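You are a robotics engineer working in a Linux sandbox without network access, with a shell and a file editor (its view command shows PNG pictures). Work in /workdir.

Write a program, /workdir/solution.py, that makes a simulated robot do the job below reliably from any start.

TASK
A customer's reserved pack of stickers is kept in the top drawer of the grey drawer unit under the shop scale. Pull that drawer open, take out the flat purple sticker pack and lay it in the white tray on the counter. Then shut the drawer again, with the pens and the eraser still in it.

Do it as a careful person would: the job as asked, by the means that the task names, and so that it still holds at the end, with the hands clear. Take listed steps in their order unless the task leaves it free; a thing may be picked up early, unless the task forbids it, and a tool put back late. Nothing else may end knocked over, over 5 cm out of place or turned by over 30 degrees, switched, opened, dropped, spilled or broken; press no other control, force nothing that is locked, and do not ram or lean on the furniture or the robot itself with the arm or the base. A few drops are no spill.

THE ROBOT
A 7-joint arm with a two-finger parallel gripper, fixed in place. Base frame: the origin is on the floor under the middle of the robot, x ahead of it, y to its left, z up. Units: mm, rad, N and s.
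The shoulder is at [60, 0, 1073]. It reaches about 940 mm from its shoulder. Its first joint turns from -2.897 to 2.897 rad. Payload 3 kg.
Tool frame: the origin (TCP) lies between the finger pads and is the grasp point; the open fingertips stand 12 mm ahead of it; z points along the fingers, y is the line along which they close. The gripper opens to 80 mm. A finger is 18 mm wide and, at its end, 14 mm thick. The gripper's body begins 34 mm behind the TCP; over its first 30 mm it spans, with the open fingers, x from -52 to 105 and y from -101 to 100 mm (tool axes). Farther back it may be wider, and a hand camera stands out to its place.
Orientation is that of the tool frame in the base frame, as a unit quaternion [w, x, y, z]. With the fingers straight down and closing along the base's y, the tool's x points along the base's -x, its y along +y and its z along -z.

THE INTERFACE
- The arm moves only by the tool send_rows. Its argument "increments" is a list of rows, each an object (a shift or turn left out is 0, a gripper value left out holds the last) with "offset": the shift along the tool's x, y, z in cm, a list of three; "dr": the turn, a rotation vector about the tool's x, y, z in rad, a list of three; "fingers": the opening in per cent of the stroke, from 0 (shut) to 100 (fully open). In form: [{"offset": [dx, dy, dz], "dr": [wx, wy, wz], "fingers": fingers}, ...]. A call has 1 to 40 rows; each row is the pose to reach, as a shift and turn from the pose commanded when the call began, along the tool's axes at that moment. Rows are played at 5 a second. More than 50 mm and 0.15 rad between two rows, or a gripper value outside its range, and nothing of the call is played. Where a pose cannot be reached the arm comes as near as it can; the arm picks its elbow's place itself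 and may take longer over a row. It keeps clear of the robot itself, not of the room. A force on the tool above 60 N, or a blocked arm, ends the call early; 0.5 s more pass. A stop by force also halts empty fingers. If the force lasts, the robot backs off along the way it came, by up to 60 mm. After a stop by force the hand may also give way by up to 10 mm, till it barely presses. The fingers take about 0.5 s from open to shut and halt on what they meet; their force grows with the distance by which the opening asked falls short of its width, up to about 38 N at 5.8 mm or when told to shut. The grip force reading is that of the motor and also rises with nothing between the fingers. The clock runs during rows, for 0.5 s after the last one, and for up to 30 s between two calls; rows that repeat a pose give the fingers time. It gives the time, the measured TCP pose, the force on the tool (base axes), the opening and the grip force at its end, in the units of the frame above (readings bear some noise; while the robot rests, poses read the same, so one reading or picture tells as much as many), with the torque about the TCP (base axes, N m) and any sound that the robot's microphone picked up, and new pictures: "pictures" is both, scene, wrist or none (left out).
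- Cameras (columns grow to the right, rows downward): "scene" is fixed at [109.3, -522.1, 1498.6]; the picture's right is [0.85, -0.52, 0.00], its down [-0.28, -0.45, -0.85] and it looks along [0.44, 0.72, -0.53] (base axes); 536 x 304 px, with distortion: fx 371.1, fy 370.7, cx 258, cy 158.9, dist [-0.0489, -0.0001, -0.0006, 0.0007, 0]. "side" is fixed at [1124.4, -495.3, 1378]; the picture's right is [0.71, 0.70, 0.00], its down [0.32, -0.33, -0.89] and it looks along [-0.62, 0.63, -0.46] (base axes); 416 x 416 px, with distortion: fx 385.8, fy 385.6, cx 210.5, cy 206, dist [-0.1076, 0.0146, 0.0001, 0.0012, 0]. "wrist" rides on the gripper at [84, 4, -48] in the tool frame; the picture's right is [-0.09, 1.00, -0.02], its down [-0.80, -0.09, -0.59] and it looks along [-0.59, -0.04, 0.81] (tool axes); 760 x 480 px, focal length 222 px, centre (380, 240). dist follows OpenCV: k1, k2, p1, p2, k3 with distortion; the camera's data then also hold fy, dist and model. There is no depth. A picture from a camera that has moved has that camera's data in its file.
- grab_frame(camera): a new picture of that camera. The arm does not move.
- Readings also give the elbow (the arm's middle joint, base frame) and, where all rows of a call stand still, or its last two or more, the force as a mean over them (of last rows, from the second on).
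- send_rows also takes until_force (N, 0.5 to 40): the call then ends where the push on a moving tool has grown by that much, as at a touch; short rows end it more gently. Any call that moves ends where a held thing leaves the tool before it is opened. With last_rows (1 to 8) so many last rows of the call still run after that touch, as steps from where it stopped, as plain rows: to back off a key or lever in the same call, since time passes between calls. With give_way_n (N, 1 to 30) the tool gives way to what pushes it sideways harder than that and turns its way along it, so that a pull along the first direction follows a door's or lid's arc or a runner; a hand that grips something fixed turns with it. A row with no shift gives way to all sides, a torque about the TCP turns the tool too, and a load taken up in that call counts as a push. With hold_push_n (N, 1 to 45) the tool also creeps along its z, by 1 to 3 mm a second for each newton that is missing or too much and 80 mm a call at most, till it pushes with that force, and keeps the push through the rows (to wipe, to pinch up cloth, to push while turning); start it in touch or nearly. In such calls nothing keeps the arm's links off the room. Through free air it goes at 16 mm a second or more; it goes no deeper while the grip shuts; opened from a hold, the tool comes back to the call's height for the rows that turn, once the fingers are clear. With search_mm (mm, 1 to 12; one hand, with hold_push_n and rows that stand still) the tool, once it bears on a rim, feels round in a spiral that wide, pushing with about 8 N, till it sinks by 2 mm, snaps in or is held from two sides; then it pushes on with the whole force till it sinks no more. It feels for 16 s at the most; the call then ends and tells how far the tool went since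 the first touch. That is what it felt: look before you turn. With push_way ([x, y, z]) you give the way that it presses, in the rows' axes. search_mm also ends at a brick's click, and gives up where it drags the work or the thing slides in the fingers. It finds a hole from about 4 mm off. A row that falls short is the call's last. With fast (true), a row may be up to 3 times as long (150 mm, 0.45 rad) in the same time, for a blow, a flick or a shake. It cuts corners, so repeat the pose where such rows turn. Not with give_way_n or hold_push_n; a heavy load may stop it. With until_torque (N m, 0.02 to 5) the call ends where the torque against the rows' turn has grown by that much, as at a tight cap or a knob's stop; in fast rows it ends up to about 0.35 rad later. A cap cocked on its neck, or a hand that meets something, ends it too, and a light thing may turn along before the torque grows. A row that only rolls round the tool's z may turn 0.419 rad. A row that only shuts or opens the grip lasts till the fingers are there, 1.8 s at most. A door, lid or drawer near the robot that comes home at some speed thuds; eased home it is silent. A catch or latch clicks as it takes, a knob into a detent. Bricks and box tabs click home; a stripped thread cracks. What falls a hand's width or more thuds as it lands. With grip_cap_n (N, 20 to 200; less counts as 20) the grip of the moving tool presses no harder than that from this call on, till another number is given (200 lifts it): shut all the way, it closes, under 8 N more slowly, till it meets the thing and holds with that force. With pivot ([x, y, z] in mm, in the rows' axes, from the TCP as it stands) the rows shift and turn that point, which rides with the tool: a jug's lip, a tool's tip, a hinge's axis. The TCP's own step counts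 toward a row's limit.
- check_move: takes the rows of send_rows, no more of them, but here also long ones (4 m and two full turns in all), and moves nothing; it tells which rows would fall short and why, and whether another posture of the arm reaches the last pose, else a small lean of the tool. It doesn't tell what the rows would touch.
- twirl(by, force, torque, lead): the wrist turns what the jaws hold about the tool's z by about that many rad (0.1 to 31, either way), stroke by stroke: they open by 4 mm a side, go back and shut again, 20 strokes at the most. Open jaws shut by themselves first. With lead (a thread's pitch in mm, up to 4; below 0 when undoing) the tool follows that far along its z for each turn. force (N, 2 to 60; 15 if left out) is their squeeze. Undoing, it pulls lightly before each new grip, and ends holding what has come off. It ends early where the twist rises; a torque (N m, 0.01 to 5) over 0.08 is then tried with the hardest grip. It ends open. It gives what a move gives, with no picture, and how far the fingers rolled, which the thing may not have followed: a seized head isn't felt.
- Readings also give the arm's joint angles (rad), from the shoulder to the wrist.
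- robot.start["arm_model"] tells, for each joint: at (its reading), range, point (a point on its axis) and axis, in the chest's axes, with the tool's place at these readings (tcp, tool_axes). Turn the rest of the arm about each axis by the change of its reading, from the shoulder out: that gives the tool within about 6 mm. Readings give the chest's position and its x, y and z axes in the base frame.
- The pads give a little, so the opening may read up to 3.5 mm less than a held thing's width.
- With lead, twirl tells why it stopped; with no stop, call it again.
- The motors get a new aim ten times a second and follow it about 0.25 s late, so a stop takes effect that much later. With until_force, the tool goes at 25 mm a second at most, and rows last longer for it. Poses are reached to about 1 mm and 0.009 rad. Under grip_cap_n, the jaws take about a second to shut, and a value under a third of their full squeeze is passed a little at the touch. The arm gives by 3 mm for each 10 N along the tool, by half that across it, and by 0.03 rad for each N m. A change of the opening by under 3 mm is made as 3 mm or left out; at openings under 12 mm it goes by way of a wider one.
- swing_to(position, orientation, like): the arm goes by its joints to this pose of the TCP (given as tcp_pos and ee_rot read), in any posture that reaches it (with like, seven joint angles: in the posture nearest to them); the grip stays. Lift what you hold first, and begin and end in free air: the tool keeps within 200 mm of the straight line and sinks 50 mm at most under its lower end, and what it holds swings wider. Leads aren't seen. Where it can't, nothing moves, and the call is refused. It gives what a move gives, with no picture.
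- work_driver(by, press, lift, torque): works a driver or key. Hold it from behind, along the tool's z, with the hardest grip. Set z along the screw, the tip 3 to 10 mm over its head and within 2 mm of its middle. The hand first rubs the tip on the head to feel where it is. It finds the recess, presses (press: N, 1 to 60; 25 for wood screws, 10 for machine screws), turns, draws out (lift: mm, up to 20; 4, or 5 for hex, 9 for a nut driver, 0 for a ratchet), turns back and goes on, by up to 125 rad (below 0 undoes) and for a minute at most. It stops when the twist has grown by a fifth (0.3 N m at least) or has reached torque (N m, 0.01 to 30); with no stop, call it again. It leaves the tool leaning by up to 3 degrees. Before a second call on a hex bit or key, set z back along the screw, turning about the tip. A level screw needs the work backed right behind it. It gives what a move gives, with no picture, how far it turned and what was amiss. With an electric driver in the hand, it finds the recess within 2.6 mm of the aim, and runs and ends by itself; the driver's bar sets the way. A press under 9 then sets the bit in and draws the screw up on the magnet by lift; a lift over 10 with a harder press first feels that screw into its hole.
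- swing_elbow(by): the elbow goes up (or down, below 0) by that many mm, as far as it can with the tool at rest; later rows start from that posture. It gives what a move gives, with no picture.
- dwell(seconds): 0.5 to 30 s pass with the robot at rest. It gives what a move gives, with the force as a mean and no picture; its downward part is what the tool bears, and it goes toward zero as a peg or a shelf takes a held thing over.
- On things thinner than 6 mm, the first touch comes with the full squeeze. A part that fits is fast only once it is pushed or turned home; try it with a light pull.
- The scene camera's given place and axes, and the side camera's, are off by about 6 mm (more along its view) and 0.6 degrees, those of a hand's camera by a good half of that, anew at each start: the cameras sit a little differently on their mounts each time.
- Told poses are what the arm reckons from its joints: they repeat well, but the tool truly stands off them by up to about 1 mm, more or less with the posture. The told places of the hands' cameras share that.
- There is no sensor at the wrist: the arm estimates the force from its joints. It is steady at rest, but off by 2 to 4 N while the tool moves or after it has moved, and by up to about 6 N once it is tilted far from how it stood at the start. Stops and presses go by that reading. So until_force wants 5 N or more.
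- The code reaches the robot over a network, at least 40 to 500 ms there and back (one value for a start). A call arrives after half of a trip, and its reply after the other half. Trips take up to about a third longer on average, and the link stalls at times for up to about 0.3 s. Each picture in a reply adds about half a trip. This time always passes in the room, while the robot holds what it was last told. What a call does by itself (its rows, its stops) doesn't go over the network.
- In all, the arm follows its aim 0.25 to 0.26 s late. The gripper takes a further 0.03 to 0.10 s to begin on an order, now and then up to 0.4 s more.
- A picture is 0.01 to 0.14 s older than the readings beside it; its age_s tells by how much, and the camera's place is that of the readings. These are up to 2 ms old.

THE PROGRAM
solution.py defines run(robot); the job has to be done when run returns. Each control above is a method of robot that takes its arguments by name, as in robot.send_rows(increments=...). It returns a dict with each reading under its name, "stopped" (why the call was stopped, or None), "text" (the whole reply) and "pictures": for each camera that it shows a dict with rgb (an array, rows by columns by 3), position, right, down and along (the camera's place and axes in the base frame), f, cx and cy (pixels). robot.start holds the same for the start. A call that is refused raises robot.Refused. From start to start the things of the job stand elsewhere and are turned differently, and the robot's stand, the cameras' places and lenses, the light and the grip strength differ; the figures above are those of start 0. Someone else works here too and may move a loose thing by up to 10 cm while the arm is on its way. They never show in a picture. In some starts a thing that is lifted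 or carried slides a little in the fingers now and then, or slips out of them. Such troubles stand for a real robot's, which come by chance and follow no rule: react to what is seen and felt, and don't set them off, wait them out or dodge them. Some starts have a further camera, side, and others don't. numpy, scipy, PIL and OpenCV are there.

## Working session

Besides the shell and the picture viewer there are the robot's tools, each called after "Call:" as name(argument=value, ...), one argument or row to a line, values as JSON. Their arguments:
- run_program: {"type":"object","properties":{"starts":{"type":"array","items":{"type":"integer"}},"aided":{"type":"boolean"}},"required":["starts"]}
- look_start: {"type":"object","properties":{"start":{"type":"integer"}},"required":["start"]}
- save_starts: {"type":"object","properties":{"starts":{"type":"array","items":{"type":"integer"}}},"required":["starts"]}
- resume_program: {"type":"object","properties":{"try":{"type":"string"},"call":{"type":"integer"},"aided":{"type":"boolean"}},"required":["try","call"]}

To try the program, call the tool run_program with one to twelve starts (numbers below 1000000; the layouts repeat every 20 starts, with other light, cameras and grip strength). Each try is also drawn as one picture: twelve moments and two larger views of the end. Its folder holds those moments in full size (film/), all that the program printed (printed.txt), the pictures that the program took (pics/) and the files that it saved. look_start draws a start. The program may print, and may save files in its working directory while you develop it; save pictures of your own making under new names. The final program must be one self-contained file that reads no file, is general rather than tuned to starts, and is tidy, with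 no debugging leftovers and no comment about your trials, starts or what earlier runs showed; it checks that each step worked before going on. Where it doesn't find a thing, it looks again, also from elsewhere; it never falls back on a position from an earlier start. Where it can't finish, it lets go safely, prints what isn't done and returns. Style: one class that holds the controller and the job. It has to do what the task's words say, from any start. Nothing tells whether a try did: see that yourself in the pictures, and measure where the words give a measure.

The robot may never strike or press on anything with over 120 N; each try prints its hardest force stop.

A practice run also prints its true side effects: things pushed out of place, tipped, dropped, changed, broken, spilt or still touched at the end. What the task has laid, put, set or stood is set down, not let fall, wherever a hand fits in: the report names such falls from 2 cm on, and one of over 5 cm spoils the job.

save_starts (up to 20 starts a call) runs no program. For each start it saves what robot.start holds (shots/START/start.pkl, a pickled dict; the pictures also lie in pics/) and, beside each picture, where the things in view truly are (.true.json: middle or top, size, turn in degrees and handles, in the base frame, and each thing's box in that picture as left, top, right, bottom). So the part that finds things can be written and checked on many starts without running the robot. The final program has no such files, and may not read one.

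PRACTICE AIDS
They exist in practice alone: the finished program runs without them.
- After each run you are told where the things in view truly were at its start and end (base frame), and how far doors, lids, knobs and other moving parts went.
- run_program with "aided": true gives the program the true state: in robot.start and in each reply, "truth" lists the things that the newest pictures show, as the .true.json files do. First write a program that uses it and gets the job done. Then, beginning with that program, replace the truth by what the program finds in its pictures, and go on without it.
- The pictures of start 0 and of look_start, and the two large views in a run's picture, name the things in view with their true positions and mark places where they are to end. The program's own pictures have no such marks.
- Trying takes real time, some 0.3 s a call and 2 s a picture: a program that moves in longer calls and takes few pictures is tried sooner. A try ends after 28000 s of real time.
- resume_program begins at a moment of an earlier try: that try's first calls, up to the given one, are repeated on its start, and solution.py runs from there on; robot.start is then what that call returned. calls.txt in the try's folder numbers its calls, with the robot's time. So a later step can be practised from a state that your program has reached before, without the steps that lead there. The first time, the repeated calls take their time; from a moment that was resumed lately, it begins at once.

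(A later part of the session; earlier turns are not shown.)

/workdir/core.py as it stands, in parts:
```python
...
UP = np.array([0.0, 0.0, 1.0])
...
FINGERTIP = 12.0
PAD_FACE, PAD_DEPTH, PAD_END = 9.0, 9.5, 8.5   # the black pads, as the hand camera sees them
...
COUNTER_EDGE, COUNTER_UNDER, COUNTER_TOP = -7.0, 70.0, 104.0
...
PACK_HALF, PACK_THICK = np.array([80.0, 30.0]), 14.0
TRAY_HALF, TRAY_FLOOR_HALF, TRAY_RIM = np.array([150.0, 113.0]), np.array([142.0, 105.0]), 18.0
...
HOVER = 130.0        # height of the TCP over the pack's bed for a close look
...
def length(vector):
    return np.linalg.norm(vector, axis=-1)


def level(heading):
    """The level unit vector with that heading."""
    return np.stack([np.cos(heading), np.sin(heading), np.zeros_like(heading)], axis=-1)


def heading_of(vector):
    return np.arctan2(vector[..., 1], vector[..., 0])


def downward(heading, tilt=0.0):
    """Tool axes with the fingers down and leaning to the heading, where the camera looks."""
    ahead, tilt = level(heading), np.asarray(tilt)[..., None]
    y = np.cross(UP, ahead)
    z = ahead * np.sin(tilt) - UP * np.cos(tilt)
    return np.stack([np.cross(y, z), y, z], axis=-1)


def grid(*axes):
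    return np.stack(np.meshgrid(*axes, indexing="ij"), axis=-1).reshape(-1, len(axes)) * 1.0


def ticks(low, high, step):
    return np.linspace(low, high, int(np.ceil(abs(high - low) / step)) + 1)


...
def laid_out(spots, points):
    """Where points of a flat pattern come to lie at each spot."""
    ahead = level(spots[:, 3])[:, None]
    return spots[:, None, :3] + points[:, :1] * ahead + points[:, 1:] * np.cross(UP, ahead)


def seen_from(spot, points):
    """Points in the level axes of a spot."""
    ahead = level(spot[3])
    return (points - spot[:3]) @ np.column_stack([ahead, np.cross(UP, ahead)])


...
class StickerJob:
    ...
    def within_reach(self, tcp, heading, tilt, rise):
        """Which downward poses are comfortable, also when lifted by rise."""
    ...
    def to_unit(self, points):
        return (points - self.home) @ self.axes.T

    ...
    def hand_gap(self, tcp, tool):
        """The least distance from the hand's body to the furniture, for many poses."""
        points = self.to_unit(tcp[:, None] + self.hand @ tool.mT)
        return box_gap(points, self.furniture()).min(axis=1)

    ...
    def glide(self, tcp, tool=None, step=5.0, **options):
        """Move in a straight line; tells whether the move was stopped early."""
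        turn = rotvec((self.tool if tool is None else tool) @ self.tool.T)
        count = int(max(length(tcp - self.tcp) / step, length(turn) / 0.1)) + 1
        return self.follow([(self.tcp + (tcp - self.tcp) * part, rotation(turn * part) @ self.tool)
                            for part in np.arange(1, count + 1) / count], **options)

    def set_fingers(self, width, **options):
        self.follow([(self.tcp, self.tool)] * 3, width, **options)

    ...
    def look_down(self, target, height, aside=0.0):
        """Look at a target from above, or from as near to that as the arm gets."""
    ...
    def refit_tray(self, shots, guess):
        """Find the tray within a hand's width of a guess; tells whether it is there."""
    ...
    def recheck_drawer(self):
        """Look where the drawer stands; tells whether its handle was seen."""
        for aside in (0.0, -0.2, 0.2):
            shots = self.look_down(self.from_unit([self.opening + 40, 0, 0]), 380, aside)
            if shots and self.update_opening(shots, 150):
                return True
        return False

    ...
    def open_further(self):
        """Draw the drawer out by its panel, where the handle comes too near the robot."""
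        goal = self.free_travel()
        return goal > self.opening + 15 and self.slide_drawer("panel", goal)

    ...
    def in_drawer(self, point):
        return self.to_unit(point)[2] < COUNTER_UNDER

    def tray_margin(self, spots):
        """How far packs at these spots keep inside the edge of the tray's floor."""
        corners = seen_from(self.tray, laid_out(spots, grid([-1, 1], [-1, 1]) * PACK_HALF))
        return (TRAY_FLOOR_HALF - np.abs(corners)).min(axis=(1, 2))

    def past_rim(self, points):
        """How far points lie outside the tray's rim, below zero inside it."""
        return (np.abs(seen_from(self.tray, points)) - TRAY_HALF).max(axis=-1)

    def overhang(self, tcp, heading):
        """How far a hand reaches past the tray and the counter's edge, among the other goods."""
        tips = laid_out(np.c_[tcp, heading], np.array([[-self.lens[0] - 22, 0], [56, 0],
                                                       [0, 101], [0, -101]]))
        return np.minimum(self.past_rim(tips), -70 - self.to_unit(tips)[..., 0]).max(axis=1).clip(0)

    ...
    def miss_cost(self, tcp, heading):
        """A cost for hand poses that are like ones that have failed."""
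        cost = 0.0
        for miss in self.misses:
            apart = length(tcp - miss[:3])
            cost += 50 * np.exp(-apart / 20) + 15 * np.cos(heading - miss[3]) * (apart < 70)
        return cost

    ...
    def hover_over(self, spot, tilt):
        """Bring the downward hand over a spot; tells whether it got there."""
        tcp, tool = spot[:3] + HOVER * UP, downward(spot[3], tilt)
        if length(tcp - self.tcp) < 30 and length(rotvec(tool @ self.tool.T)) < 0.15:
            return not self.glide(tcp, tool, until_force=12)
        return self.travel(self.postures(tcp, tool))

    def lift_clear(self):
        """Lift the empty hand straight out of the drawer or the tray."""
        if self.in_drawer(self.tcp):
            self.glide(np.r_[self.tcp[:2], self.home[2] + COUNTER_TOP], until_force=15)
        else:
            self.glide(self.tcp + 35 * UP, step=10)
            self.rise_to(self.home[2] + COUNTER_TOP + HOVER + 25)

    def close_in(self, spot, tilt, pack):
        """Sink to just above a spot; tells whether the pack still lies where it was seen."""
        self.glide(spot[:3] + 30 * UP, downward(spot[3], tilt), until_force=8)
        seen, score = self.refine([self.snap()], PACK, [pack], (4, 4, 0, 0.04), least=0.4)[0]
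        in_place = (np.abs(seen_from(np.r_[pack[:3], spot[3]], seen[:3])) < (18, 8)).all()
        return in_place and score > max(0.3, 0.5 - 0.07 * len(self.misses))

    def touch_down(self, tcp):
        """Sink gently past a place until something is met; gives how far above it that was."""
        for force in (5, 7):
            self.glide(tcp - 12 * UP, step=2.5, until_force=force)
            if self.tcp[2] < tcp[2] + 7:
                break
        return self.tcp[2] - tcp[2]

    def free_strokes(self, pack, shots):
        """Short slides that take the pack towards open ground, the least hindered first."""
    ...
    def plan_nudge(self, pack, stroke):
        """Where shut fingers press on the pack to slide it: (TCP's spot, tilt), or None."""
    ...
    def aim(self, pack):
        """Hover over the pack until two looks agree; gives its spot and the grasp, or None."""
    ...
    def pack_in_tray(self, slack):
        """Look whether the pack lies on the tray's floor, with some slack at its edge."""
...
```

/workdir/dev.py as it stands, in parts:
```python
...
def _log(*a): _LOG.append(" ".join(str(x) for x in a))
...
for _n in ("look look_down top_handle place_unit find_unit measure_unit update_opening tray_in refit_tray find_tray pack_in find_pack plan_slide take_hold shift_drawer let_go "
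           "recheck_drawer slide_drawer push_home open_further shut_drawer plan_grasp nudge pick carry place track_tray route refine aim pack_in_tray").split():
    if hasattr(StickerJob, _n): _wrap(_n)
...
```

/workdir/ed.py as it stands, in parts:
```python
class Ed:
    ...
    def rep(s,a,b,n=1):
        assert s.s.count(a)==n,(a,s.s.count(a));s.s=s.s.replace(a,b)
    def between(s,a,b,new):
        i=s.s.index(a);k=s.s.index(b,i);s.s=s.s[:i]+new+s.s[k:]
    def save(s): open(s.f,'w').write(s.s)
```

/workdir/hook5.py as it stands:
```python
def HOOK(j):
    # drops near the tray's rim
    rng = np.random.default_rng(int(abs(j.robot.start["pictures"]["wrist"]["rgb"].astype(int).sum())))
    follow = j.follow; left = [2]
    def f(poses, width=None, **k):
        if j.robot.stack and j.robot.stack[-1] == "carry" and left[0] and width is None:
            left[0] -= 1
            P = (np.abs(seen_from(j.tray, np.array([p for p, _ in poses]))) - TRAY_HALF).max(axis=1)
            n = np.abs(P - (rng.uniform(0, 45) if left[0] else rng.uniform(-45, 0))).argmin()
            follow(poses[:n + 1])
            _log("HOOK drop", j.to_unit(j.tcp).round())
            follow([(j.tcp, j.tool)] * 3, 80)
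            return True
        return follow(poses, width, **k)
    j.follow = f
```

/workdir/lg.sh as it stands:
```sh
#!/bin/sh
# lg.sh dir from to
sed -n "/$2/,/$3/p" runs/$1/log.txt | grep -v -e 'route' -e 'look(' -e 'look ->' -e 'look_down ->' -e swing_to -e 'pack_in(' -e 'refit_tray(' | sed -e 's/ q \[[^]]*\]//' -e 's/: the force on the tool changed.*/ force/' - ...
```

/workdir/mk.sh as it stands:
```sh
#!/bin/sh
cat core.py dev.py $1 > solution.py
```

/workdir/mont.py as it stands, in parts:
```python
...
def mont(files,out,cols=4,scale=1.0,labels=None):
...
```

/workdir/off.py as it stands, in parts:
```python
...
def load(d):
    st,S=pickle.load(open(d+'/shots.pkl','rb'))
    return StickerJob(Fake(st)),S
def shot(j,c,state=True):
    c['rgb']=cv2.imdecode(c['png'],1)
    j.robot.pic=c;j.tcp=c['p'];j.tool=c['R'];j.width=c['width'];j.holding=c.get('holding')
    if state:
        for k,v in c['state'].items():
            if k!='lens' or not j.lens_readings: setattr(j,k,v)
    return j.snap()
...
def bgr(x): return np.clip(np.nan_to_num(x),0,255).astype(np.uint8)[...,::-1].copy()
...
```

```bash
cd /workdir && cat > e31.py <<'EOF'
from ed import Ed
e = Ed()
e.rep('''        elif self.past_rim(pack[:3]) < 0:
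            goal, ends = self.tray, ends[size == size.min()]
''', '')
e.between('    def plan_nudge(self, pack, stroke):', '    def aim(self, pack):', '''    def plan_stroke(self, places, costs, stroke):
        """The hand for a stroke from one of the fingertips' places: (TCP's spot, tilt), or None."""
        index, heading, tilt = grid(np.arange(len(places)), np.arange(24) * np.pi / 12,
                                    [-0.6, -0.4, -0.2, 0, 0.15, 0.3]).T
        tips, cost = places[index.astype(int)], costs[index.astype(int)]
        tool = downward(heading, tilt)
        tcp = tips - FINGERTIP * tool[..., 2] + np.outer(3 + PAD_FACE * np.abs(np.sin(tilt)), UP)
        gap = np.minimum.reduce([self.hand_gap(tcp + shift, tool)
                                 for shift in (0, 40 * UP, 80 * UP, stroke, stroke + 60 * UP)])
        cost += 40 * np.abs(tilt) + 60 * np.exp(-gap.clip(0) / 10) + self.miss_cost(tcp, heading)
        if not self.in_drawer(places[0]):
            cost += self.overhang(tcp, heading)
        cost[(gap < 6) | ~self.within_reach(tcp, heading, tilt, HOVER)
             | ~self.within_reach(tcp + stroke, heading, tilt, 0)] = np.inf
        i = cost.argmin()
        return None if np.isinf(cost[i]) else (np.r_[tcp[i], heading[i]], tilt[i])

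    def nudge(self, pack, shots):
        """Press on the pack with shut fingers and slide it; tells whether it was in reach."""
        pattern = grid(ticks(-72, 72, 18), [-20, 0, 20])
        places = laid_out(pack[None], pattern)[0]
        costs = 0.01 * (pattern[:, 0] + 10) ** 2 + 0.4 * np.abs(pattern[:, 1])
        if not self.in_drawer(pack[:3]):
            costs += 150 * np.exp(-self.past_rim(places) / 20)
            costs[self.to_unit(places)[:, 0] > COUNTER_EDGE - 10] = np.inf
        for stroke in self.free_strokes(pack, shots)[:3]:
            plan = self.plan_stroke(places, costs, stroke)
            if plan is not None and self.hover_over(*plan):
                break
        else:
            return False
        self.set_fingers(0)
        if self.close_in(*plan, pack):
            lowest = -11 if self.in_drawer(pack[:3]) else -5
            if lowest < self.touch_down(plan[0][:3]) < 25:
                self.glide(self.tcp + stroke, step=3, hold_push_n=9,
                           push_way=(-UP @ self.tool).tolist())
        else:
            self.misses.append(plan[0])
        self.lift_clear()
        self.set_fingers(80)
        return True

    def sweep_in(self, pack):
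        """Push the pack's edge over the rim into the tray; tells whether it was in reach."""
        body = laid_out(pack[None], grid(ticks(-80, 45, 10), ticks(-30, 30, 10)))[0]
        body[:, 2] = self.tray[2] + 1
        past = self.past_rim(body)
        edge = body[past > min(0, past.max() - 10)].mean(axis=0)
        line = edge + np.outer(ticks(-150, 150, 3), level(heading_of(edge - self.tray[:3])))
        start = line[(np.abs(seen_from(pack, line)) < PACK_HALF + 24).all(axis=1)][-1]
        stroke = line[self.past_rim(line) < -10][-1] - start
        plan = self.plan_stroke(start[None], np.zeros(1), stroke)
        if plan is None or not self.hover_over(*plan):
            return False
        self.set_fingers(0)
        if not self.glide(plan[0][:3], until_force=7):
            self.glide(self.tcp + stroke, until_force=7)
        self.lift_clear()
        self.set_fingers(80)
        return True

    def make_room(self, pack, shots):
        """Free a pack that cannot be taken as it lies; tells whether it was in reach."""
        if self.in_drawer(pack[:3]):
            if self.to_unit(pack[:3])[0] < 130 and self.open_further():
                return True
            reached = self.nudge(pack, shots)
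            self.recheck_drawer()
            return reached
        if self.tray_drag > 18:
            raise RuntimeError("the sticker pack is caught on the tray's rim")
        before = self.tray
        reached = self.sweep_in(pack) if self.past_rim(pack[:3]) < 0 else self.nudge(pack, shots)
        self.refit_tray(self.look_down(before[:3], 320), before)
        self.tray_drag += max(0, length((self.tray - before)[:3]) - 6)
        return reached

''')
e.rep('''                self.make_room(pack, shots)
''', '''                if not self.make_room(pack, shots):
                    self.decoys.append(pack[:3])
''')
e.save()
EOF
cat ed.py; python e31.py && grep -n "def aim" -B3 -A2 core.py; sed -i 's/plan_grasp nudge pick/plan_grasp nudge sweep_in pick/' dev.py; cat evs.sh; cat t15.py; ./mk.sh hook5.py; awk 'length>100' core.py; python -c "import solution"
```

```text
class Ed:
    def __init__(s,f='core.py'): s.f=f;s.s=open(f).read()
    def rep(s,a,b,n=1):
        assert s.s.count(a)==n,(a,s.s.count(a));s.s=s.s.replace(a,b)
    def between(s,a,b,new):
        i=s.s.index(a);k=s.s.index(b,i);s.s=s.s[:i]+new+s.s[k:]
    def save(s): open(s.f,'w').write(s.s)
1057-        self.tray_drag += max(0, length((self.tray - before)[:3]) - 6)
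1058-        return reached
1059-
1060:    def aim(self, pack):
1061-        """Hover over the pack until two looks agree; gives its spot and the grasp, or None."""
1062-        shots = []
python ev.py "$1" | sed 's/ p[0-9.]* / /g; s/ p[0-9.]* / /g; s/HOOK drop/DROP/g; s/  */ /g; s/ \[-*[0-9.]*,-*[0-9.]*\]//g; s/\(low0\.[789].\)\[[^]]*\]/\1/g; s/low0/l/g; s/REFUSED/R/g; s/ 16[0-9]\.\]/]/g' | cut -c1-${2:-900}
from off import *
ims=[];lab=[]
for a in sys.argv[1:]:
    d,n=a.split(':');j,S=load('runs/'+d)
    k=[k for k,c in enumerate(S) if c['tag'].endswith('nudge')][int(n)]
    for k in (k-1,k):
        c=S[k];s=shot(j,c);ims.append(bgr(c['rgb']));lab.append(a[4:])
mont(ims[0::2]+ims[1::2],'v/p.png',len(ims)//2,0.6,lab[0::2]*2)
```

```bash
cd /workdir && cat ev.py; sed -i 's/nudge(/(nudge|sweep_in)\\(/' /dev/null
```

```text
# one compact event line per run
import sys,re,glob
def dirs(p): return sorted(glob.glob('runs/'+p),key=lambda d:(d.split('_')[0],int(d.split('start')[1])))
for d in dirs(sys.argv[1]):
    o=[]
    for l in open(d+'/log.txt'):
        l=l.strip()
        m=re.match(r'pack_in.* -> \[.*,(-?[\d.]+)\] \(',l)
        if m:
            u=re.search(r' u\[(.*?)\]',l);o.append('p'+m[1][-3:]+('@'+','.join(x.rstrip('.') for x in u[1].split()) if u and o and o[-1][0] in 'FV' and float(m[1])>0.55 else ''))
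        elif l.startswith('find_pack('):o.append('F')
        elif l.startswith('aim('):o.append('A')
        elif l.startswith('pack_in_tray('):o.append('V')
        elif l.startswith('search purple') and 'moved' in l:o.append('low'+re.sub(r'\s+',' ',l[14:]).replace(' moved ',''))
        elif l.startswith('search glint'):o.append('g'+l.split()[2][1:])
        elif "'grip_cap_n': 22" in l:o.append('w'+re.search(r' w (\S+)',l)[1])
        elif l.startswith('pick ->'):o.append(l.split()[2])
        elif 'left the tool' in l:o.append('SLIP'+re.sub(r'\s+',' ',re.search(r' u (\[.*?\])',l)[1]))
        elif ' snap ' in l and ' tray ' in l:o.append('t'+l.split()[-1])
        elif re.match(r'(track_tray|nudge|open_further)\(',l):o.append(l.split('(')[0].upper())
        elif l.startswith('take_hold -> False'):o.append('MISSHOLD')
        elif 'REFUSED' in l:o.append('REFUSED')
        elif l.startswith('route None'):o.append('noroute')
        elif l.startswith('recheck_drawer -> False'):o.append('NOHANDLE')
        elif l.startswith('refit_tray -> False'):o.append('notray')
        elif l.startswith('push_home ->'):o.append('home')
        elif l.startswith('HOOK'):o.append(l)
        elif 'STOP' in l and 'as much as was asked' not in l:o.append('STOP:'+l.split('STOP')[1][:70])
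        if re.search('heard',l,re.I):o.append('<'+l.split('heard:')[-1].strip()+'>')
    print(d[5:],' '.join(o),open(d+'/printed.txt').read().strip()[-200:])sed: couldn't edit /dev/null: not a regular file
```

Call:
run_program(
  starts=[64,65,73,74,75,76],
  aided=true,
)

```text
start 64: the program ran to its end; ended at 259 s after 107 calls; force stops 0; side effects: none; picture: runs/024_start64/film.png
truly, at the start (base frame, mm): top supply unit drawer middle [811.0, 392.0, 776.0], slid to 83.9 (shut 0.0, open 475.0); sticker pack middle [744.0, 459.0, 764.0], turned 123.0 degrees; weighing tray top [388.0, 840.0, 900.0], turned 123.0 degrees; weighing tray middle [388.0, 840.0, 906.0], turned 123.0 degrees
truly, at the end (base frame, mm): top supply unit drawer middle [877.0, 444.0, 776.0], slid to 0.0 (shut 0.0, open 475.0); sticker pack middle [458.0, 757.0, 908.0], turned -57.0 degrees; weighing tray top [388.0, 840.0, 900.0], turned 122.0 degrees; shop scale tare button middle [997.0, 277.0, 961.0], slid to -0.0 (shut 0.0, open 2.0); shop scale middle [1011.0, 432.0, 1107.0], turned -28.0 degrees
truly, parts that move: top supply unit drawer slides from 0 (shut) to 475 (open) mm: 83.9 at the start, -0 to 447.9 on the way, 0 at the end; shop scale tare button slides from 0 (shut) to 2 (open) mm: -0 at the start, -0 to -0 on the way, -0 at the end; second supply unit drawer slides from 0 (shut) to 475 (open) mm: 0 at the start, 0 to 0 on the way, 0 at the end; third supply unit drawer slides from 0 (shut) to 475 (open) mm: 0 at the start, 0 to 0 on the way, 0 at the end

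start 65: the program ran to its end; ended at 499 s after 249 calls; force stops 0; side effects: none; picture: runs/024_start65/film.png
truly, at the start (base frame, mm): top supply unit drawer middle [689.0, 617.0, 772.0], slid to 54.8 (shut 0.0, open 475.0); sticker pack middle [651.0, 537.0, 760.0], turned -177.0 degrees; weighing tray top [123.0, 565.0, 896.0], turned -142.0 degrees; weighing tray middle [123.0, 565.0, 902.0], turned -142.0 degrees
truly, at the end (base frame, mm): top supply unit drawer middle [689.0, 672.0, 772.0], slid to 0.0 (shut 0.0, open 475.0); sticker pack middle [124.0, 560.0, 904.0], turned -50.0 degrees; weighing tray top [122.0, 570.0, 896.0], turned -140.0 degrees; shop scale middle [756.0, 769.0, 1103.0], turned 58.0 degrees
truly, parts that move: top supply unit drawer slides from 0 (shut) to 475 (open) mm: 54.8 at the start, -0 to 445.6 on the way, 0 at the end; second supply unit drawer slides from 0 (shut) to 475 (open) mm: 0 at the start, 0 to 0 on the way, 0 at the end; third supply unit drawer slides from 0 (shut) to 475 (open) mm: 0 at the start, 0 to 0 on the way, 0 at the end; supply cupboard door turns from 0 (shut) to 108 (open) degrees: 0 at the start, 0 to 0 on the way, 0 at the end

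start 73: the program ran to its end; ended at 261 s after 133 calls; force stops 0; side effects: none; picture: runs/024_start73/film.png
truly, at the start (base frame, mm): top supply unit drawer middle [465.0, 776.0, 786.0], slid to 88.2 (shut 0.0, open 475.0); sticker pack middle [439.0, 797.0, 774.0], turned 104.0 degrees; weighing tray top [104.0, 788.0, 910.0], turned 23.0 degrees
truly, at the end (base frame, mm): top supply unit drawer middle [470.0, 864.0, 786.0], slid to 0.0 (shut 0.0, open 475.0); sticker pack middle [171.0, 743.0, 924.0], turned 122.0 degrees; weighing tray top [104.0, 788.0, 910.0], turned 23.0 degrees; shop scale tare button middle [592.0, 786.0, 971.0], slid to -0.0 (shut 0.0, open 2.0); shop scale middle [560.0, 938.0, 1117.0], turned -11.0 degrees
truly, parts that move: top supply unit drawer slides from 0 (shut) to 475 (open) mm: 88.2 at the start, 0 to 429.4 on the way, 0 at the end; shop scale tare button slides from 0 (shut) to 2 (open) mm: -0 at the start, -0 to -0 on the way, -0 at the end; second supply unit drawer slides from 0 (shut) to 475 (open) mm: 0 at the start, 0 to 0 on the way, 0 at the end; third supply unit drawer slides from 0 (shut) to 475 (open) mm: 0 at the start, 0 to 0 on the way, 0 at the end

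start 74: the program ran to its end; ended at 313 s after 124 calls; force stops 0; side effects: sticker pack was let fall 4 cm into its place; picture: runs/024_start74/film.png
truly, at the start (base frame, mm): top supply unit drawer middle [968.0, 94.0, 772.0], slid to 91.7 (shut 0.0, open 475.0); sticker pack middle [882.0, 57.0, 761.0], turned -11.0 degrees; weighing tray top [615.0, 508.0, 896.0], turned -153.0 degrees
truly, at the end (base frame, mm): top supply unit drawer middle [1040.0, 151.0, 772.0], slid to 0.1 (shut 0.0, open 475.0); sticker pack middle [648.0, 445.0, 904.0], turned 122.0 degrees; weighing tray top [615.0, 508.0, 896.0], turned -153.0 degrees; shop scale tare button middle [1087.0, 24.0, 958.0], slid to -0.0 (shut 0.0, open 2.0)
truly, parts that move: top supply unit drawer slides from 0 (shut) to 475 (open) mm: 91.7 at the start, 0.1 to 443.7 on the way, 0.1 at the end; shop scale tare button slides from 0 (shut) to 2 (open) mm: -0 at the start, -0 to -0 on the way, -0 at the end; second supply unit drawer slides from 0 (shut) to 475 (open) mm: 0 at the start, 0 to 0 on the way, 0 at the end; third supply unit drawer slides from 0 (shut) to 475 (open) mm: 0 at the start, 0 to 0 on the way, 0 at the end

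start 75: the program ran to its end; ended at 320 s after 166 calls; force stops 0; side effects: none; picture: runs/024_start75/film.png
truly, at the start (base frame, mm): top supply unit drawer middle [377.0, 860.0, 785.0], slid to 0.0 (shut 0.0, open 475.0); weighing tray top [-48.0, 697.0, 909.0], turned 3.0 degrees; weighing tray middle [-48.0, 697.0, 915.0], turned 3.0 degrees
truly, at the end (base frame, mm): top supply unit drawer middle [377.0, 860.0, 785.0], slid to 0.0 (shut 0.0, open 475.0); sticker pack middle [-51.0, 703.0, 917.0], turned -87.0 degrees; weighing tray top [-48.0, 697.0, 909.0], turned 3.0 degrees; shop scale tare button middle [468.0, 798.0, 970.0], slid to -0.0 (shut 0.0, open 2.0); shop scale middle [450.0, 953.0, 1116.0], turned -16.0 degrees
truly, parts that move: top supply unit drawer slides from 0 (shut) to 475 (open) mm: 0 at the start, 0 to 387.2 on the way, 0 at the end; shop scale tare button slides from 0 (shut) to 2 (open) mm: -0 at the start, -0 to -0 on the way, -0 at the end; second supply unit drawer slides from 0 (shut) to 475 (open) mm: 0 at the start, 0 to 0 on the way, 0 at the end; third supply unit drawer slides from 0 (shut) to 475 (open) mm: 0 at the start, 0 to 0 on the way, 0 at the end

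start 76: the program ran to its end; ended at 265 s after 124 calls; force stops 0; side effects: none; picture: runs/024_start76/film.png
truly, at the start (base frame, mm): top supply unit drawer middle [511.0, 614.0, 774.0], slid to 43.0 (shut 0.0, open 475.0); weighing tray top [47.0, 550.0, 898.0], turned -160.0 degrees; weighing tray middle [47.0, 550.0, 904.0], turned -160.0 degrees; small notebook pack of five middle [225.0, 818.0, 940.0], turned -90.0 degrees
truly, at the end (base frame, mm): top supply unit drawer middle [510.0, 657.0, 774.0], slid to 0.0 (shut 0.0, open 475.0); sticker pack middle [46.0, 562.0, 906.0], turned 111.0 degrees; weighing tray top [47.0, 550.0, 898.0], turned -160.0 degrees; shop scale tare button middle [719.0, 682.0, 959.0], slid to -0.0 (shut 0.0, open 2.0); shop scale middle [576.0, 745.0, 1105.0], turned 44.0 degrees
truly, parts that move: top supply unit drawer slides from 0 (shut) to 475 (open) mm: 43 at the start, 0 to 445 on the way, 0 at the end; shop scale tare button slides from 0 (shut) to 2 (open) mm: -0 at the start, -0 to -0 on the way, -0 at the end; second supply unit drawer slides from 0 (shut) to 475 (open) mm: 0 at the start, 0 to 0 on the way, 0 at the end; third supply unit drawer slides from 0 (shut) to 475 (open) mm: 0 at the start, 0 to 0 on the way, 0 at the end
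```

```bash
cd /workdir && sed -i 's/(track_tray|nudge|open_further)/(track_tray|nudge|sweep_in|open_further)/' ev.py && ./evs.sh '024*' 1000; cat > t16.py <<'EOF'
from off import *
ims=[];lab=[]
for a in sys.argv[1:]:
    j,S=load('runs/'+a)
    k=[k for k,c in enumerate(S) if 'pack_in_tray' in c['tag']][-1]
    c=S[k];s=shot(j,c);ims.append(cv2.resize(bgr(c['rgb'])[140:380,200:580],None,fx=2,fy=2));lab.append(a[4:])
mont(ims,'v/p.png',min(3,len(ims)),0.6,lab)
EOF
python t16.py 024_start73 024_start64 024_start74; ./lg.sh 024_start73 'pack_in_tray' 'shut_drawer' | cut -c1-200 | tail -12
```

```text
024_start64 g.63 g.68 g.68 g.89 F p.71@210,-93,-29 A l.79 w58.8 DROP [ -62. -457.] F NUDGE l.19[ 5.4 -11.1] F p.82@-95,-355,113 A l.62[-10.6 1. ] w58.8 DROP [ -62. -495.] F V p.80@-111,-502,112 <click> home 
024_start65 g.45 g.52 g.58 g.86 F p.72@278,-44,-29 A l.82 w58.7 SLIP[241.1 -40.4 24.7] F p.71@278,-49,-29 A l.91 w59.0 DROP [-108. -368.] F A l.58[-0.6 2.6] None F NUDGE l.80 F A l.79 w59.0 SLIP[-128.9 -448.8 162.9] DROP [-129. -449.] F p.24 notray p.43 NUDGE l.52[5. 6.4] F p.23 notray A None F p.23 notray A None F p.25 notray p.42 NUDGE l.72 F A l.77 w59.0 t1.00 V p.78@-138,-566,112 <click> home 
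024_start73 g.83 g.85 g.88 g.96 F p.89@167,-28,-29 A l.83 w58.7 SLIP[167.5 -31.3 69.4] F p.89@164,-27,-29 A l.86 w58.7 SLIP[165.5 -34.1 42.6] F p.90@166,-34,-29 A l.86 w58.7 DROP [ -73. -217.] F p.84@-47,-205,113 NUDGE l.94 F p.87@-52,-163,113 A l.88 w58.7 DROP [-111. -243.] F p.59@-106,-293,113 V p.81@-107,-289,113 <click> home 
024_start74 g.46 g.44 g.54 g.88 F p.88@288,-22,-29 A l.86 w59.1 DROP [ -97. -443.] F NUDGE l.87 F A l.88 w58.7 DROP [ -97. -457.] F V p.80@-122,-461,113 SWEEP_IN F V p.83@-120,-473,113 <click> home 
024_start75 g.67 g.72 g.76 g.92 F p.84@200,-55,-29 A l.89 w58.8 SLIP[190.8 -66. 72.3] F p.86@200,-56,-29 A l.89 w58.8 DROP [ -70. -264.] F p.78@-93,-213,113 A l.72 w60.1 DROP [-112. -331.] F A p.52 None F p.27 A l.36[-0.9 -2.3] None F p.26 A l.63[-4.7 2.6] w59.5 t1.00 V p.82@-117,-437,114 <click> home 
024_start76 g.80 g.83 g.86 g.98 F p.77@257,45,-29 A l.85 w58.5 DROP [ -81. -264.] F A l.11[-2.9 -0.3] None F p.76@-86,-149,113 A l.75 w58.9 DROP [-145. -346.] F A l.82 w58.9 t1.00 V p.83@-162,-465,113 <click> home 
pack_in_tray()
 look_down([108.47 786.47 924.54],300,0.00)
 #116 snap 30 
 search light 0.99 0.99 0.48
 refit_tray -> True ERR [2.6 0.2] yaw 0.8
 search purple 0.81 0.81 0.45
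 pack_in -> [[174.08 745.15 915.54 3.77],0.81] u[-107. -289. 113.] ERR [-3.7 -0.2] dz -8 yaw 4.1
pack_in_tray -> True 
shut_drawer()
```

View /workdir/v/p.png

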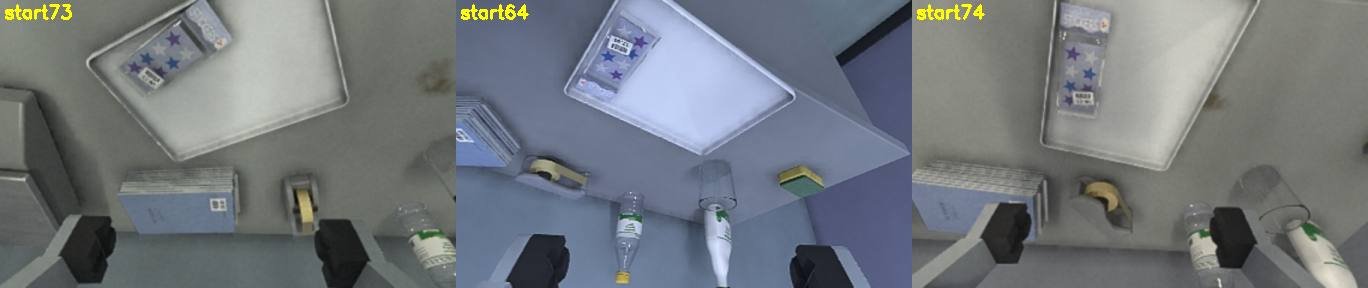

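```bash
cd /workdir && cat > e32.py <<'EOF'
from ed import Ed
e = Ed()
e.between('        body[:, 2] = self.tray[2] + 1\n', '        plan = self.plan_stroke(start[None]', '''        past = self.past_rim(body)
        edge = np.r_[body[past > min(0, past.max() - 10), :2].mean(axis=0), self.tray[2]]
        outward = level(heading_of(edge - self.tray[:3]))
        line = edge + np.outer(ticks(0, 200, 3), outward)
        start = line[(np.abs(seen_from(pack, line)) < PACK_HALF + 24).all(axis=1)][-1]
        stroke = edge - start - outward * (30 - min(0, self.tray_margin(pack[None])[0]) / 2)
''')
e.rep('''        patience = 2
        for _ in range(25):''', '''        patience, slack = 2, 1
        for _ in range(25):''')
e.rep('''                if self.tray_margin(pack[None])[0] > -15 and self.pack_in_tray(slack=9):
                    return
''', '''                if self.tray_margin(pack[None])[0] > -15:
                    if self.pack_in_tray(slack):
                        return
                    slack = min(slack + 4, 9)
''')
e.save()
EOF
python e32.py; cat > hook6.py <<'EOF'
def HOOK(j):
    # one or two drops just inside the tray's rim
    rng = np.random.default_rng(int(abs(j.robot.start["pictures"]["wrist"]["rgb"].astype(int).sum())))
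    follow = j.follow; left = [2]
    def f(poses, width=None, **k):
        if j.robot.stack and j.robot.stack[-1] == "carry" and left[0] and width is None:
            left[0] -= 1
            P = (np.abs(seen_from(j.tray, np.array([p for p, _ in poses]))) - TRAY_HALF).max(axis=1)
            n = np.abs(P - rng.uniform(-35, -5)).argmin()
            follow(poses[:n + 1])
            _log("HOOK drop", j.to_unit(j.tcp).round())
            follow([(j.tcp, j.tool)] * 3, 80)
            return True
        return follow(poses, width, **k)
    j.follow = f
EOF
./mk.sh hook6.py; awk 'length>100' core.py; python -c "import solution"; grep -n "def sweep_in" -A22 core.py
```

```text
1025:    def sweep_in(self, pack):
1026-        """Push the pack's edge over the rim into the tray; tells whether it was in reach."""
1027-        body = laid_out(pack[None], grid(ticks(-80, 45, 10), ticks(-30, 30, 10)))[0]
1028-        past = self.past_rim(body)
1029-        edge = np.r_[body[past > min(0, past.max() - 10), :2].mean(axis=0), self.tray[2]]
1030-        outward = level(heading_of(edge - self.tray[:3]))
1031-        line = edge + np.outer(ticks(0, 200, 3), outward)
1032-        start = line[(np.abs(seen_from(pack, line)) < PACK_HALF + 24).all(axis=1)][-1]
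1033-        stroke = edge - start - outward * (30 - min(0, self.tray_margin(pack[None])[0]) / 2)
1034-        plan = self.plan_stroke(start[None], np.zeros(1), stroke)
1035-        if plan is None or not self.hover_over(*plan):
1036-            return False
1037-        self.set_fingers(0)
1038-        if not self.glide(plan[0][:3], until_force=7):
1039-            self.glide(self.tcp + stroke, until_force=7)
1040-        self.lift_clear()
1041-        self.set_fingers(80)
1042-        return True
1043-
1044-    def make_room(self, pack, shots):
1045-        """Free a pack that cannot be taken as it lies; tells whether it was in reach."""
1046-        if self.in_drawer(pack[:3]):
1047-            if self.to_unit(pack[:3])[0] < 130 and self.open_further():
```

Call:
run_program(
  starts=[73,64,77,78,79,80,81,82],
  aided=true,
)

```text
start 73: the program ran to its end; ended at 284 s after 136 calls; force stops 0; side effects: none; picture: runs/025_start73/film.png
truly, at the start (base frame, mm): top supply unit drawer middle [465.0, 776.0, 786.0], slid to 88.2 (shut 0.0, open 475.0); sticker pack middle [439.0, 797.0, 774.0], turned 104.0 degrees; weighing tray top [104.0, 788.0, 910.0], turned 23.0 degrees
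truly, at the end (base frame, mm): top supply unit drawer middle [470.0, 864.0, 786.0], slid to 0.0 (shut 0.0, open 475.0); sticker pack middle [111.0, 780.0, 918.0], turned 114.0 degrees; weighing tray top [104.0, 788.0, 910.0], turned 23.0 degrees; shop scale tare button middle [592.0, 786.0, 971.0], slid to -0.0 (shut 0.0, open 2.0); shop scale middle [560.0, 938.0, 1117.0], turned -11.0 degrees
truly, parts that move: top supply unit drawer slides from 0 (shut) to 475 (open) mm: 88.2 at the start, -0 to 430.7 on the way, 0 at the end; shop scale tare button slides from 0 (shut) to 2 (open) mm: -0 at the start, -0 to -0 on the way, -0 at the end; second supply unit drawer slides from 0 (shut) to 475 (open) mm: 0 at the start, 0 to 0 on the way, 0 at the end; third supply unit drawer slides from 0 (shut) to 475 (open) mm: 0 at the start, 0 to 0 on the way, 0 at the end

start 64: the program ran to its end; ended at 313 s after 122 calls; force stops 0; side effects: none; picture: runs/025_start64/film.png
truly, at the start (base frame, mm): top supply unit drawer middle [811.0, 392.0, 776.0], slid to 83.9 (shut 0.0, open 475.0); sticker pack middle [744.0, 459.0, 764.0], turned 123.0 degrees; weighing tray top [388.0, 840.0, 900.0], turned 123.0 degrees; weighing tray middle [388.0, 840.0, 906.0], turned 123.0 degrees
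truly, at the end (base frame, mm): top supply unit drawer middle [877.0, 444.0, 776.0], slid to 0.0 (shut 0.0, open 475.0); sticker pack middle [451.0, 743.0, 908.0], turned -59.0 degrees; weighing tray top [388.0, 840.0, 900.0], turned 123.0 degrees; shop scale tare button middle [997.0, 277.0, 961.0], slid to -0.0 (shut 0.0, open 2.0); shop scale middle [1011.0, 432.0, 1107.0], turned -28.0 degrees
truly, parts that move: top supply unit drawer slides from 0 (shut) to 475 (open) mm: 83.9 at the start, -0 to 449 on the way, 0 at the end; shop scale tare button slides from 0 (shut) to 2 (open) mm: -0 at the start, -0 to -0 on the way, -0 at the end; second supply unit drawer slides from 0 (shut) to 475 (open) mm: 0 at the start, 0 to 0 on the way, 0 at the end; third supply unit drawer slides from 0 (shut) to 475 (open) mm: 0 at the start, 0 to 0 on the way, 0 at the end

start 77: the program ran to its end; ended at 229 s after 109 calls; force stops 0; side effects: none; picture: runs/025_start77/film.png
truly, at the start (base frame, mm): top supply unit drawer middle [526.0, 796.0, 775.0], slid to 50.6 (shut 0.0, open 475.0); weighing tray top [122.0, 790.0, 899.0], turned 84.0 degrees
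truly, at the end (base frame, mm): top supply unit drawer middle [528.0, 847.0, 775.0], slid to 0.0 (shut 0.0, open 475.0); sticker pack middle [132.0, 798.0, 907.0], turned 175.0 degrees; weighing tray top [121.0, 791.0, 899.0], turned 84.0 degrees; shop scale tare button middle [706.0, 816.0, 960.0], slid to -0.0 (shut 0.0, open 2.0)
truly, parts that move: top supply unit drawer slides from 0 (shut) to 475 (open) mm: 50.6 at the start, 0 to 448.2 on the way, 0 at the end; shop scale tare button slides from 0 (shut) to 2 (open) mm: -0 at the start, -0 to -0 on the way, -0 at the end; second supply unit drawer slides from 0 (shut) to 475 (open) mm: 0 at the start, 0 to 0 on the way, 0 at the end; third supply unit drawer slides from 0 (shut) to 475 (open) mm: 0 at the start, 0 to 0 on the way, 0 at the end

start 78: the program ran to its end; ended at 255 s after 109 calls; force stops 0; side effects: sticker pack was let fall 3 cm into its place; picture: runs/025_start78/film.png
truly, at the start (base frame, mm): top supply unit drawer middle [572.0, 736.0, 770.0], slid to 40.7 (shut 0.0, open 475.0); weighing tray top [112.0, 687.0, 894.0], turned 93.0 degrees; weighing tray middle [112.0, 687.0, 900.0], turned 93.0 degrees
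truly, at the end (base frame, mm): top supply unit drawer middle [573.0, 777.0, 770.0], slid to 0.1 (shut 0.0, open 475.0); sticker pack middle [188.0, 652.0, 902.0], turned 7.0 degrees; weighing tray top [112.0, 688.0, 894.0], turned 93.0 degrees; shop scale tare button middle [698.0, 728.0, 955.0], slid to -0.0 (shut 0.0, open 2.0)
truly, parts that move: top supply unit drawer slides from 0 (shut) to 475 (open) mm: 40.7 at the start, 0.1 to 442.2 on the way, 0.1 at the end; shop scale tare button slides from 0 (shut) to 2 (open) mm: -0 at the start, -0 to -0 on the way, -0 at the end; second supply unit drawer slides from 0 (shut) to 475 (open) mm: 0 at the start, 0 to 0 on the way, 0 at the end; third supply unit drawer slides from 0 (shut) to 475 (open) mm: 0 at the start, 0 to 0 on the way, 0 at the end

start 79: the program ran to its end; ended at 198 s after 87 calls; force stops 0; side effects: sticker pack was let fall 4 cm into its place; picture: runs/025_start79/film.png
truly, at the start (base frame, mm): top supply unit drawer middle [579.0, 817.0, 779.0], slid to 0.0 (shut 0.0, open 475.0); weighing tray top [291.0, 716.0, 903.0], turned -152.0 degrees
truly, at the end (base frame, mm): top supply unit drawer middle [579.0, 817.0, 779.0], slid to 0.0 (shut 0.0, open 475.0); sticker pack middle [345.0, 663.0, 911.0], turned 123.0 degrees; weighing tray top [291.0, 716.0, 903.0], turned -152.0 degrees; weighing tray middle [291.0, 716.0, 909.0], turned -152.0 degrees; shop scale tare button middle [784.0, 807.0, 964.0], slid to -0.0 (shut 0.0, open 2.0)
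truly, parts that move: top supply unit drawer slides from 0 (shut) to 475 (open) mm: 0 at the start, 0 to 443 on the way, 0 at the end; shop scale tare button slides from 0 (shut) to 2 (open) mm: -0 at the start, -0 to -0 on the way, -0 at the end; second supply unit drawer slides from 0 (shut) to 475 (open) mm: 0 at the start, 0 to 0 on the way, 0 at the end; third supply unit drawer slides from 0 (shut) to 475 (open) mm: 0 at the start, 0 to 0 on the way, 0 at the end

start 80: the program ran to its end; ended at 211 s after 106 calls; force stops 0; side effects: none; picture: runs/025_start80/film.png
truly, at the start (base frame, mm): top supply unit drawer middle [929.0, 222.0, 782.0], slid to 94.7 (shut 0.0, open 475.0); sticker pack middle [874.0, 176.0, 771.0], turned -97.0 degrees; weighing tray top [628.0, 549.0, 906.0], turned 119.0 degrees
truly, at the end (base frame, mm): top supply unit drawer middle [997.0, 288.0, 782.0], slid to 0.0 (shut 0.0, open 475.0); sticker pack middle [611.0, 536.0, 914.0], turned 25.0 degrees; weighing tray top [627.0, 549.0, 906.0], turned 119.0 degrees; shop scale tare button middle [1049.0, 143.0, 968.0], slid to -0.0 (shut 0.0, open 2.0)
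truly, parts that move: top supply unit drawer slides from 0 (shut) to 475 (open) mm: 94.7 at the start, 0 to 449.3 on the way, 0 at the end; shop scale tare button slides from 0 (shut) to 2 (open) mm: -0 at the start, -0 to -0 on the way, -0 at the end; second supply unit drawer slides from 0 (shut) to 475 (open) mm: 0 at the start, 0 to 0 on the way, 0 at the end; third supply unit drawer slides from 0 (shut) to 475 (open) mm: 0 at the start, 0 to 0 on the way, 0 at the end

start 81: the program ran to its end; ended at 242 s after 111 calls; force stops 0; side effects: none; picture: runs/025_start81/film.png
truly, at the start (base frame, mm): top supply unit drawer middle [553.0, 751.0, 773.0], slid to 88.8 (shut 0.0, open 475.0); sticker pack middle [624.0, 654.0, 761.0], turned 119.0 degrees; weighing tray top [9.0, 774.0, 897.0], turned 100.0 degrees
truly, at the end (base frame, mm): top supply unit drawer middle [555.0, 839.0, 773.0], slid to 0.0 (shut 0.0, open 475.0); sticker pack middle [84.0, 754.0, 905.0], turned 12.0 degrees; weighing tray top [9.0, 774.0, 897.0], turned 100.0 degrees; shop scale tare button middle [584.0, 785.0, 958.0], slid to -0.0 (shut 0.0, open 2.0)
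truly, parts that move: top supply unit drawer slides from 0 (shut) to 475 (open) mm: 88.8 at the start, 0 to 445.5 on the way, 0 at the end; shop scale tare button slides from 0 (shut) to 2 (open) mm: -0 at the start, -0 to -0 on the way, -0 at the end; third supply unit drawer slides from 0 (shut) to 475 (open) mm: 0 at the start, 0 to 0 on the way, 0 at the end

start 82: the program ran to its end; ended at 319 s after 147 calls; force stops 0; side effects: none; picture: runs/025_start82/film.png
truly, at the start (base frame, mm): top supply unit drawer middle [830.0, -464.0, 773.0], slid to 55.1 (shut 0.0, open 475.0); sticker pack middle [874.0, -605.0, 761.0], turned 12.0 degrees; weighing tray top [760.0, -139.0, 897.0], turned -79.0 degrees
truly, at the end (base frame, mm): top supply unit drawer middle [884.0, -460.0, 773.0], slid to 0.1 (shut 0.0, open 475.0); sticker pack middle [743.0, -136.0, 905.0], turned -165.0 degrees; weighing tray top [761.0, -139.0, 897.0], turned -79.0 degrees; shop scale tare button middle [877.0, -651.0, 958.0], slid to -0.0 (shut 0.0, open 2.0); weighing tray middle [761.0, -139.0, 903.0], turned -79.0 degrees; shop scale middle [970.0, -526.0, 1104.0], turned -59.0 degrees
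truly, parts that move: top supply unit drawer slides from 0 (shut) to 475 (open) mm: 55.1 at the start, 0.1 to 472.4 on the way, 0.1 at the end; shop scale tare button slides from 0 (shut) to 2 (open) mm: -0 at the start, -0 to -0 on the way, -0 at the end; second supply unit drawer slides from 0 (shut) to 475 (open) mm: 0 at the start, 0 to 0 on the way, 0 at the end; third supply unit drawer slides from 0 (shut) to 475 (open) mm: 0 at the start, 0 to 0 on the way, 0 at the end
```

```bash
cd /workdir && ./evs.sh '025*' 420; cp core.py solution.py; python -m pyflakes solution.py 2>&1 | head; grep -n -i "truth\|debug\|trial\|open(" solution.py; python -c "import solution"; wc -l solution.py
```

```text
025_start64 g.62 g.68 g.68 g.91 F p.71@211,-93,-29 A l.79 w58.8 SLIP[137.8 -90.6 162.8] <thud> DROP [138. -91.] F p.83@197,-81,-29 A l.84 w58.8 DROP [ -59. -501.] F V p.83@-97,-495,112 SWEEP_IN F V p.83@-97,-495,112 SWEEP_IN F V p.82@-96,-494,112 <click> home 
025_start73 g.81 g.84 g.87 g.97 F p.88@162,-28,-29 A l.88 w58.7 SLIP[ -66.6 -201.3 163.1] DROP [ -67. -201.] F p.86@-36,-180,113 A l.88 w58.7 DROP [ -76. -253.] F p.84@-39,-224,113 NUDGE l.92 F p.87@-45,-182,113 NUDGE l.97 F p.86@-48,-138,113 A l.87 w58.7 t1.00 V p.79@-141,-353,112 <click> home 
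025_start77 g.69 g.67 g.72 g.85 F p.88@203,-44,-29 A l.86 w58.9 DROP [-116. -308.] F A l.72 w57.6 SLIP[-111.3 -324.6 164.1] F A None F A l.23[-2.5 3.3] None F V p.84@-180,-395,112 <click> home 
025_start78 g.69 g.71 g.72 g.95 F p.93@280,-130,-29 A l.87 w59.0 DROP [-117. -348.] F A l.53[-0.2 0.4] w55.4 DROP [ -63. -365.] F V p.82@-103,-379,113 SWEEP_IN F V p.83@-103,-378,113 <click> home 
025_start79 g.58 g.58 g.66 g.71 g.71 g.97 F p.67@253,92,-29 A l.86 w58.7 DROP [ -94. -218.] F p.74@-97,-240,113 V p.83@-97,-235,113 SWEEP_IN F p.81@-96,-239,113 V p.83@-98,-241,113 <click> home 
025_start80 g.50 g.49 g.55 g.75 F p.64@268,-7,-29 A l.86 w58.7 SLIP[162.1 -40. 162.8] <thud> DROP [162. -40.] F p.87@198,-30,-29 A l.85 w58.7 DROP [-106. -312.] F p.57@-103,-299,113 A l.50[11.8 4.9] w59.8 t1.00 V p.80@-143,-446,112 <click> home 
025_start81 g.48 g.68 g.79 g.95 notray notray F p.80@294,72,-29 A l.90 w58.8 DROP [-101. -421.] F A l.05[13.7 -0.1] None F A l.81 w58.8 DROP [-105. -441.] F V p.84@-149,-470,113 <click> home 
025_start82 g.60 g.65 g.71 g.91 F p.86@164,139,-29 A l.89 w58.7 DROP [ -66. -196.] F p.61@-45,-204,113 A p.78 None F p.62@-45,-205,113 A l.79 w33.8 None F p.00@90,-137,-29 OPEN_FURTHER F p.00@115,-137,-29 A l.82 w58.7 DROP [ -61. -192.] F p.59@-93,-183,113 A l.70 w60.2 t0.70 V p.97@-134,-334,112 <click> home 
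python3.13: No module named pyflakes
1228 solution.py
```

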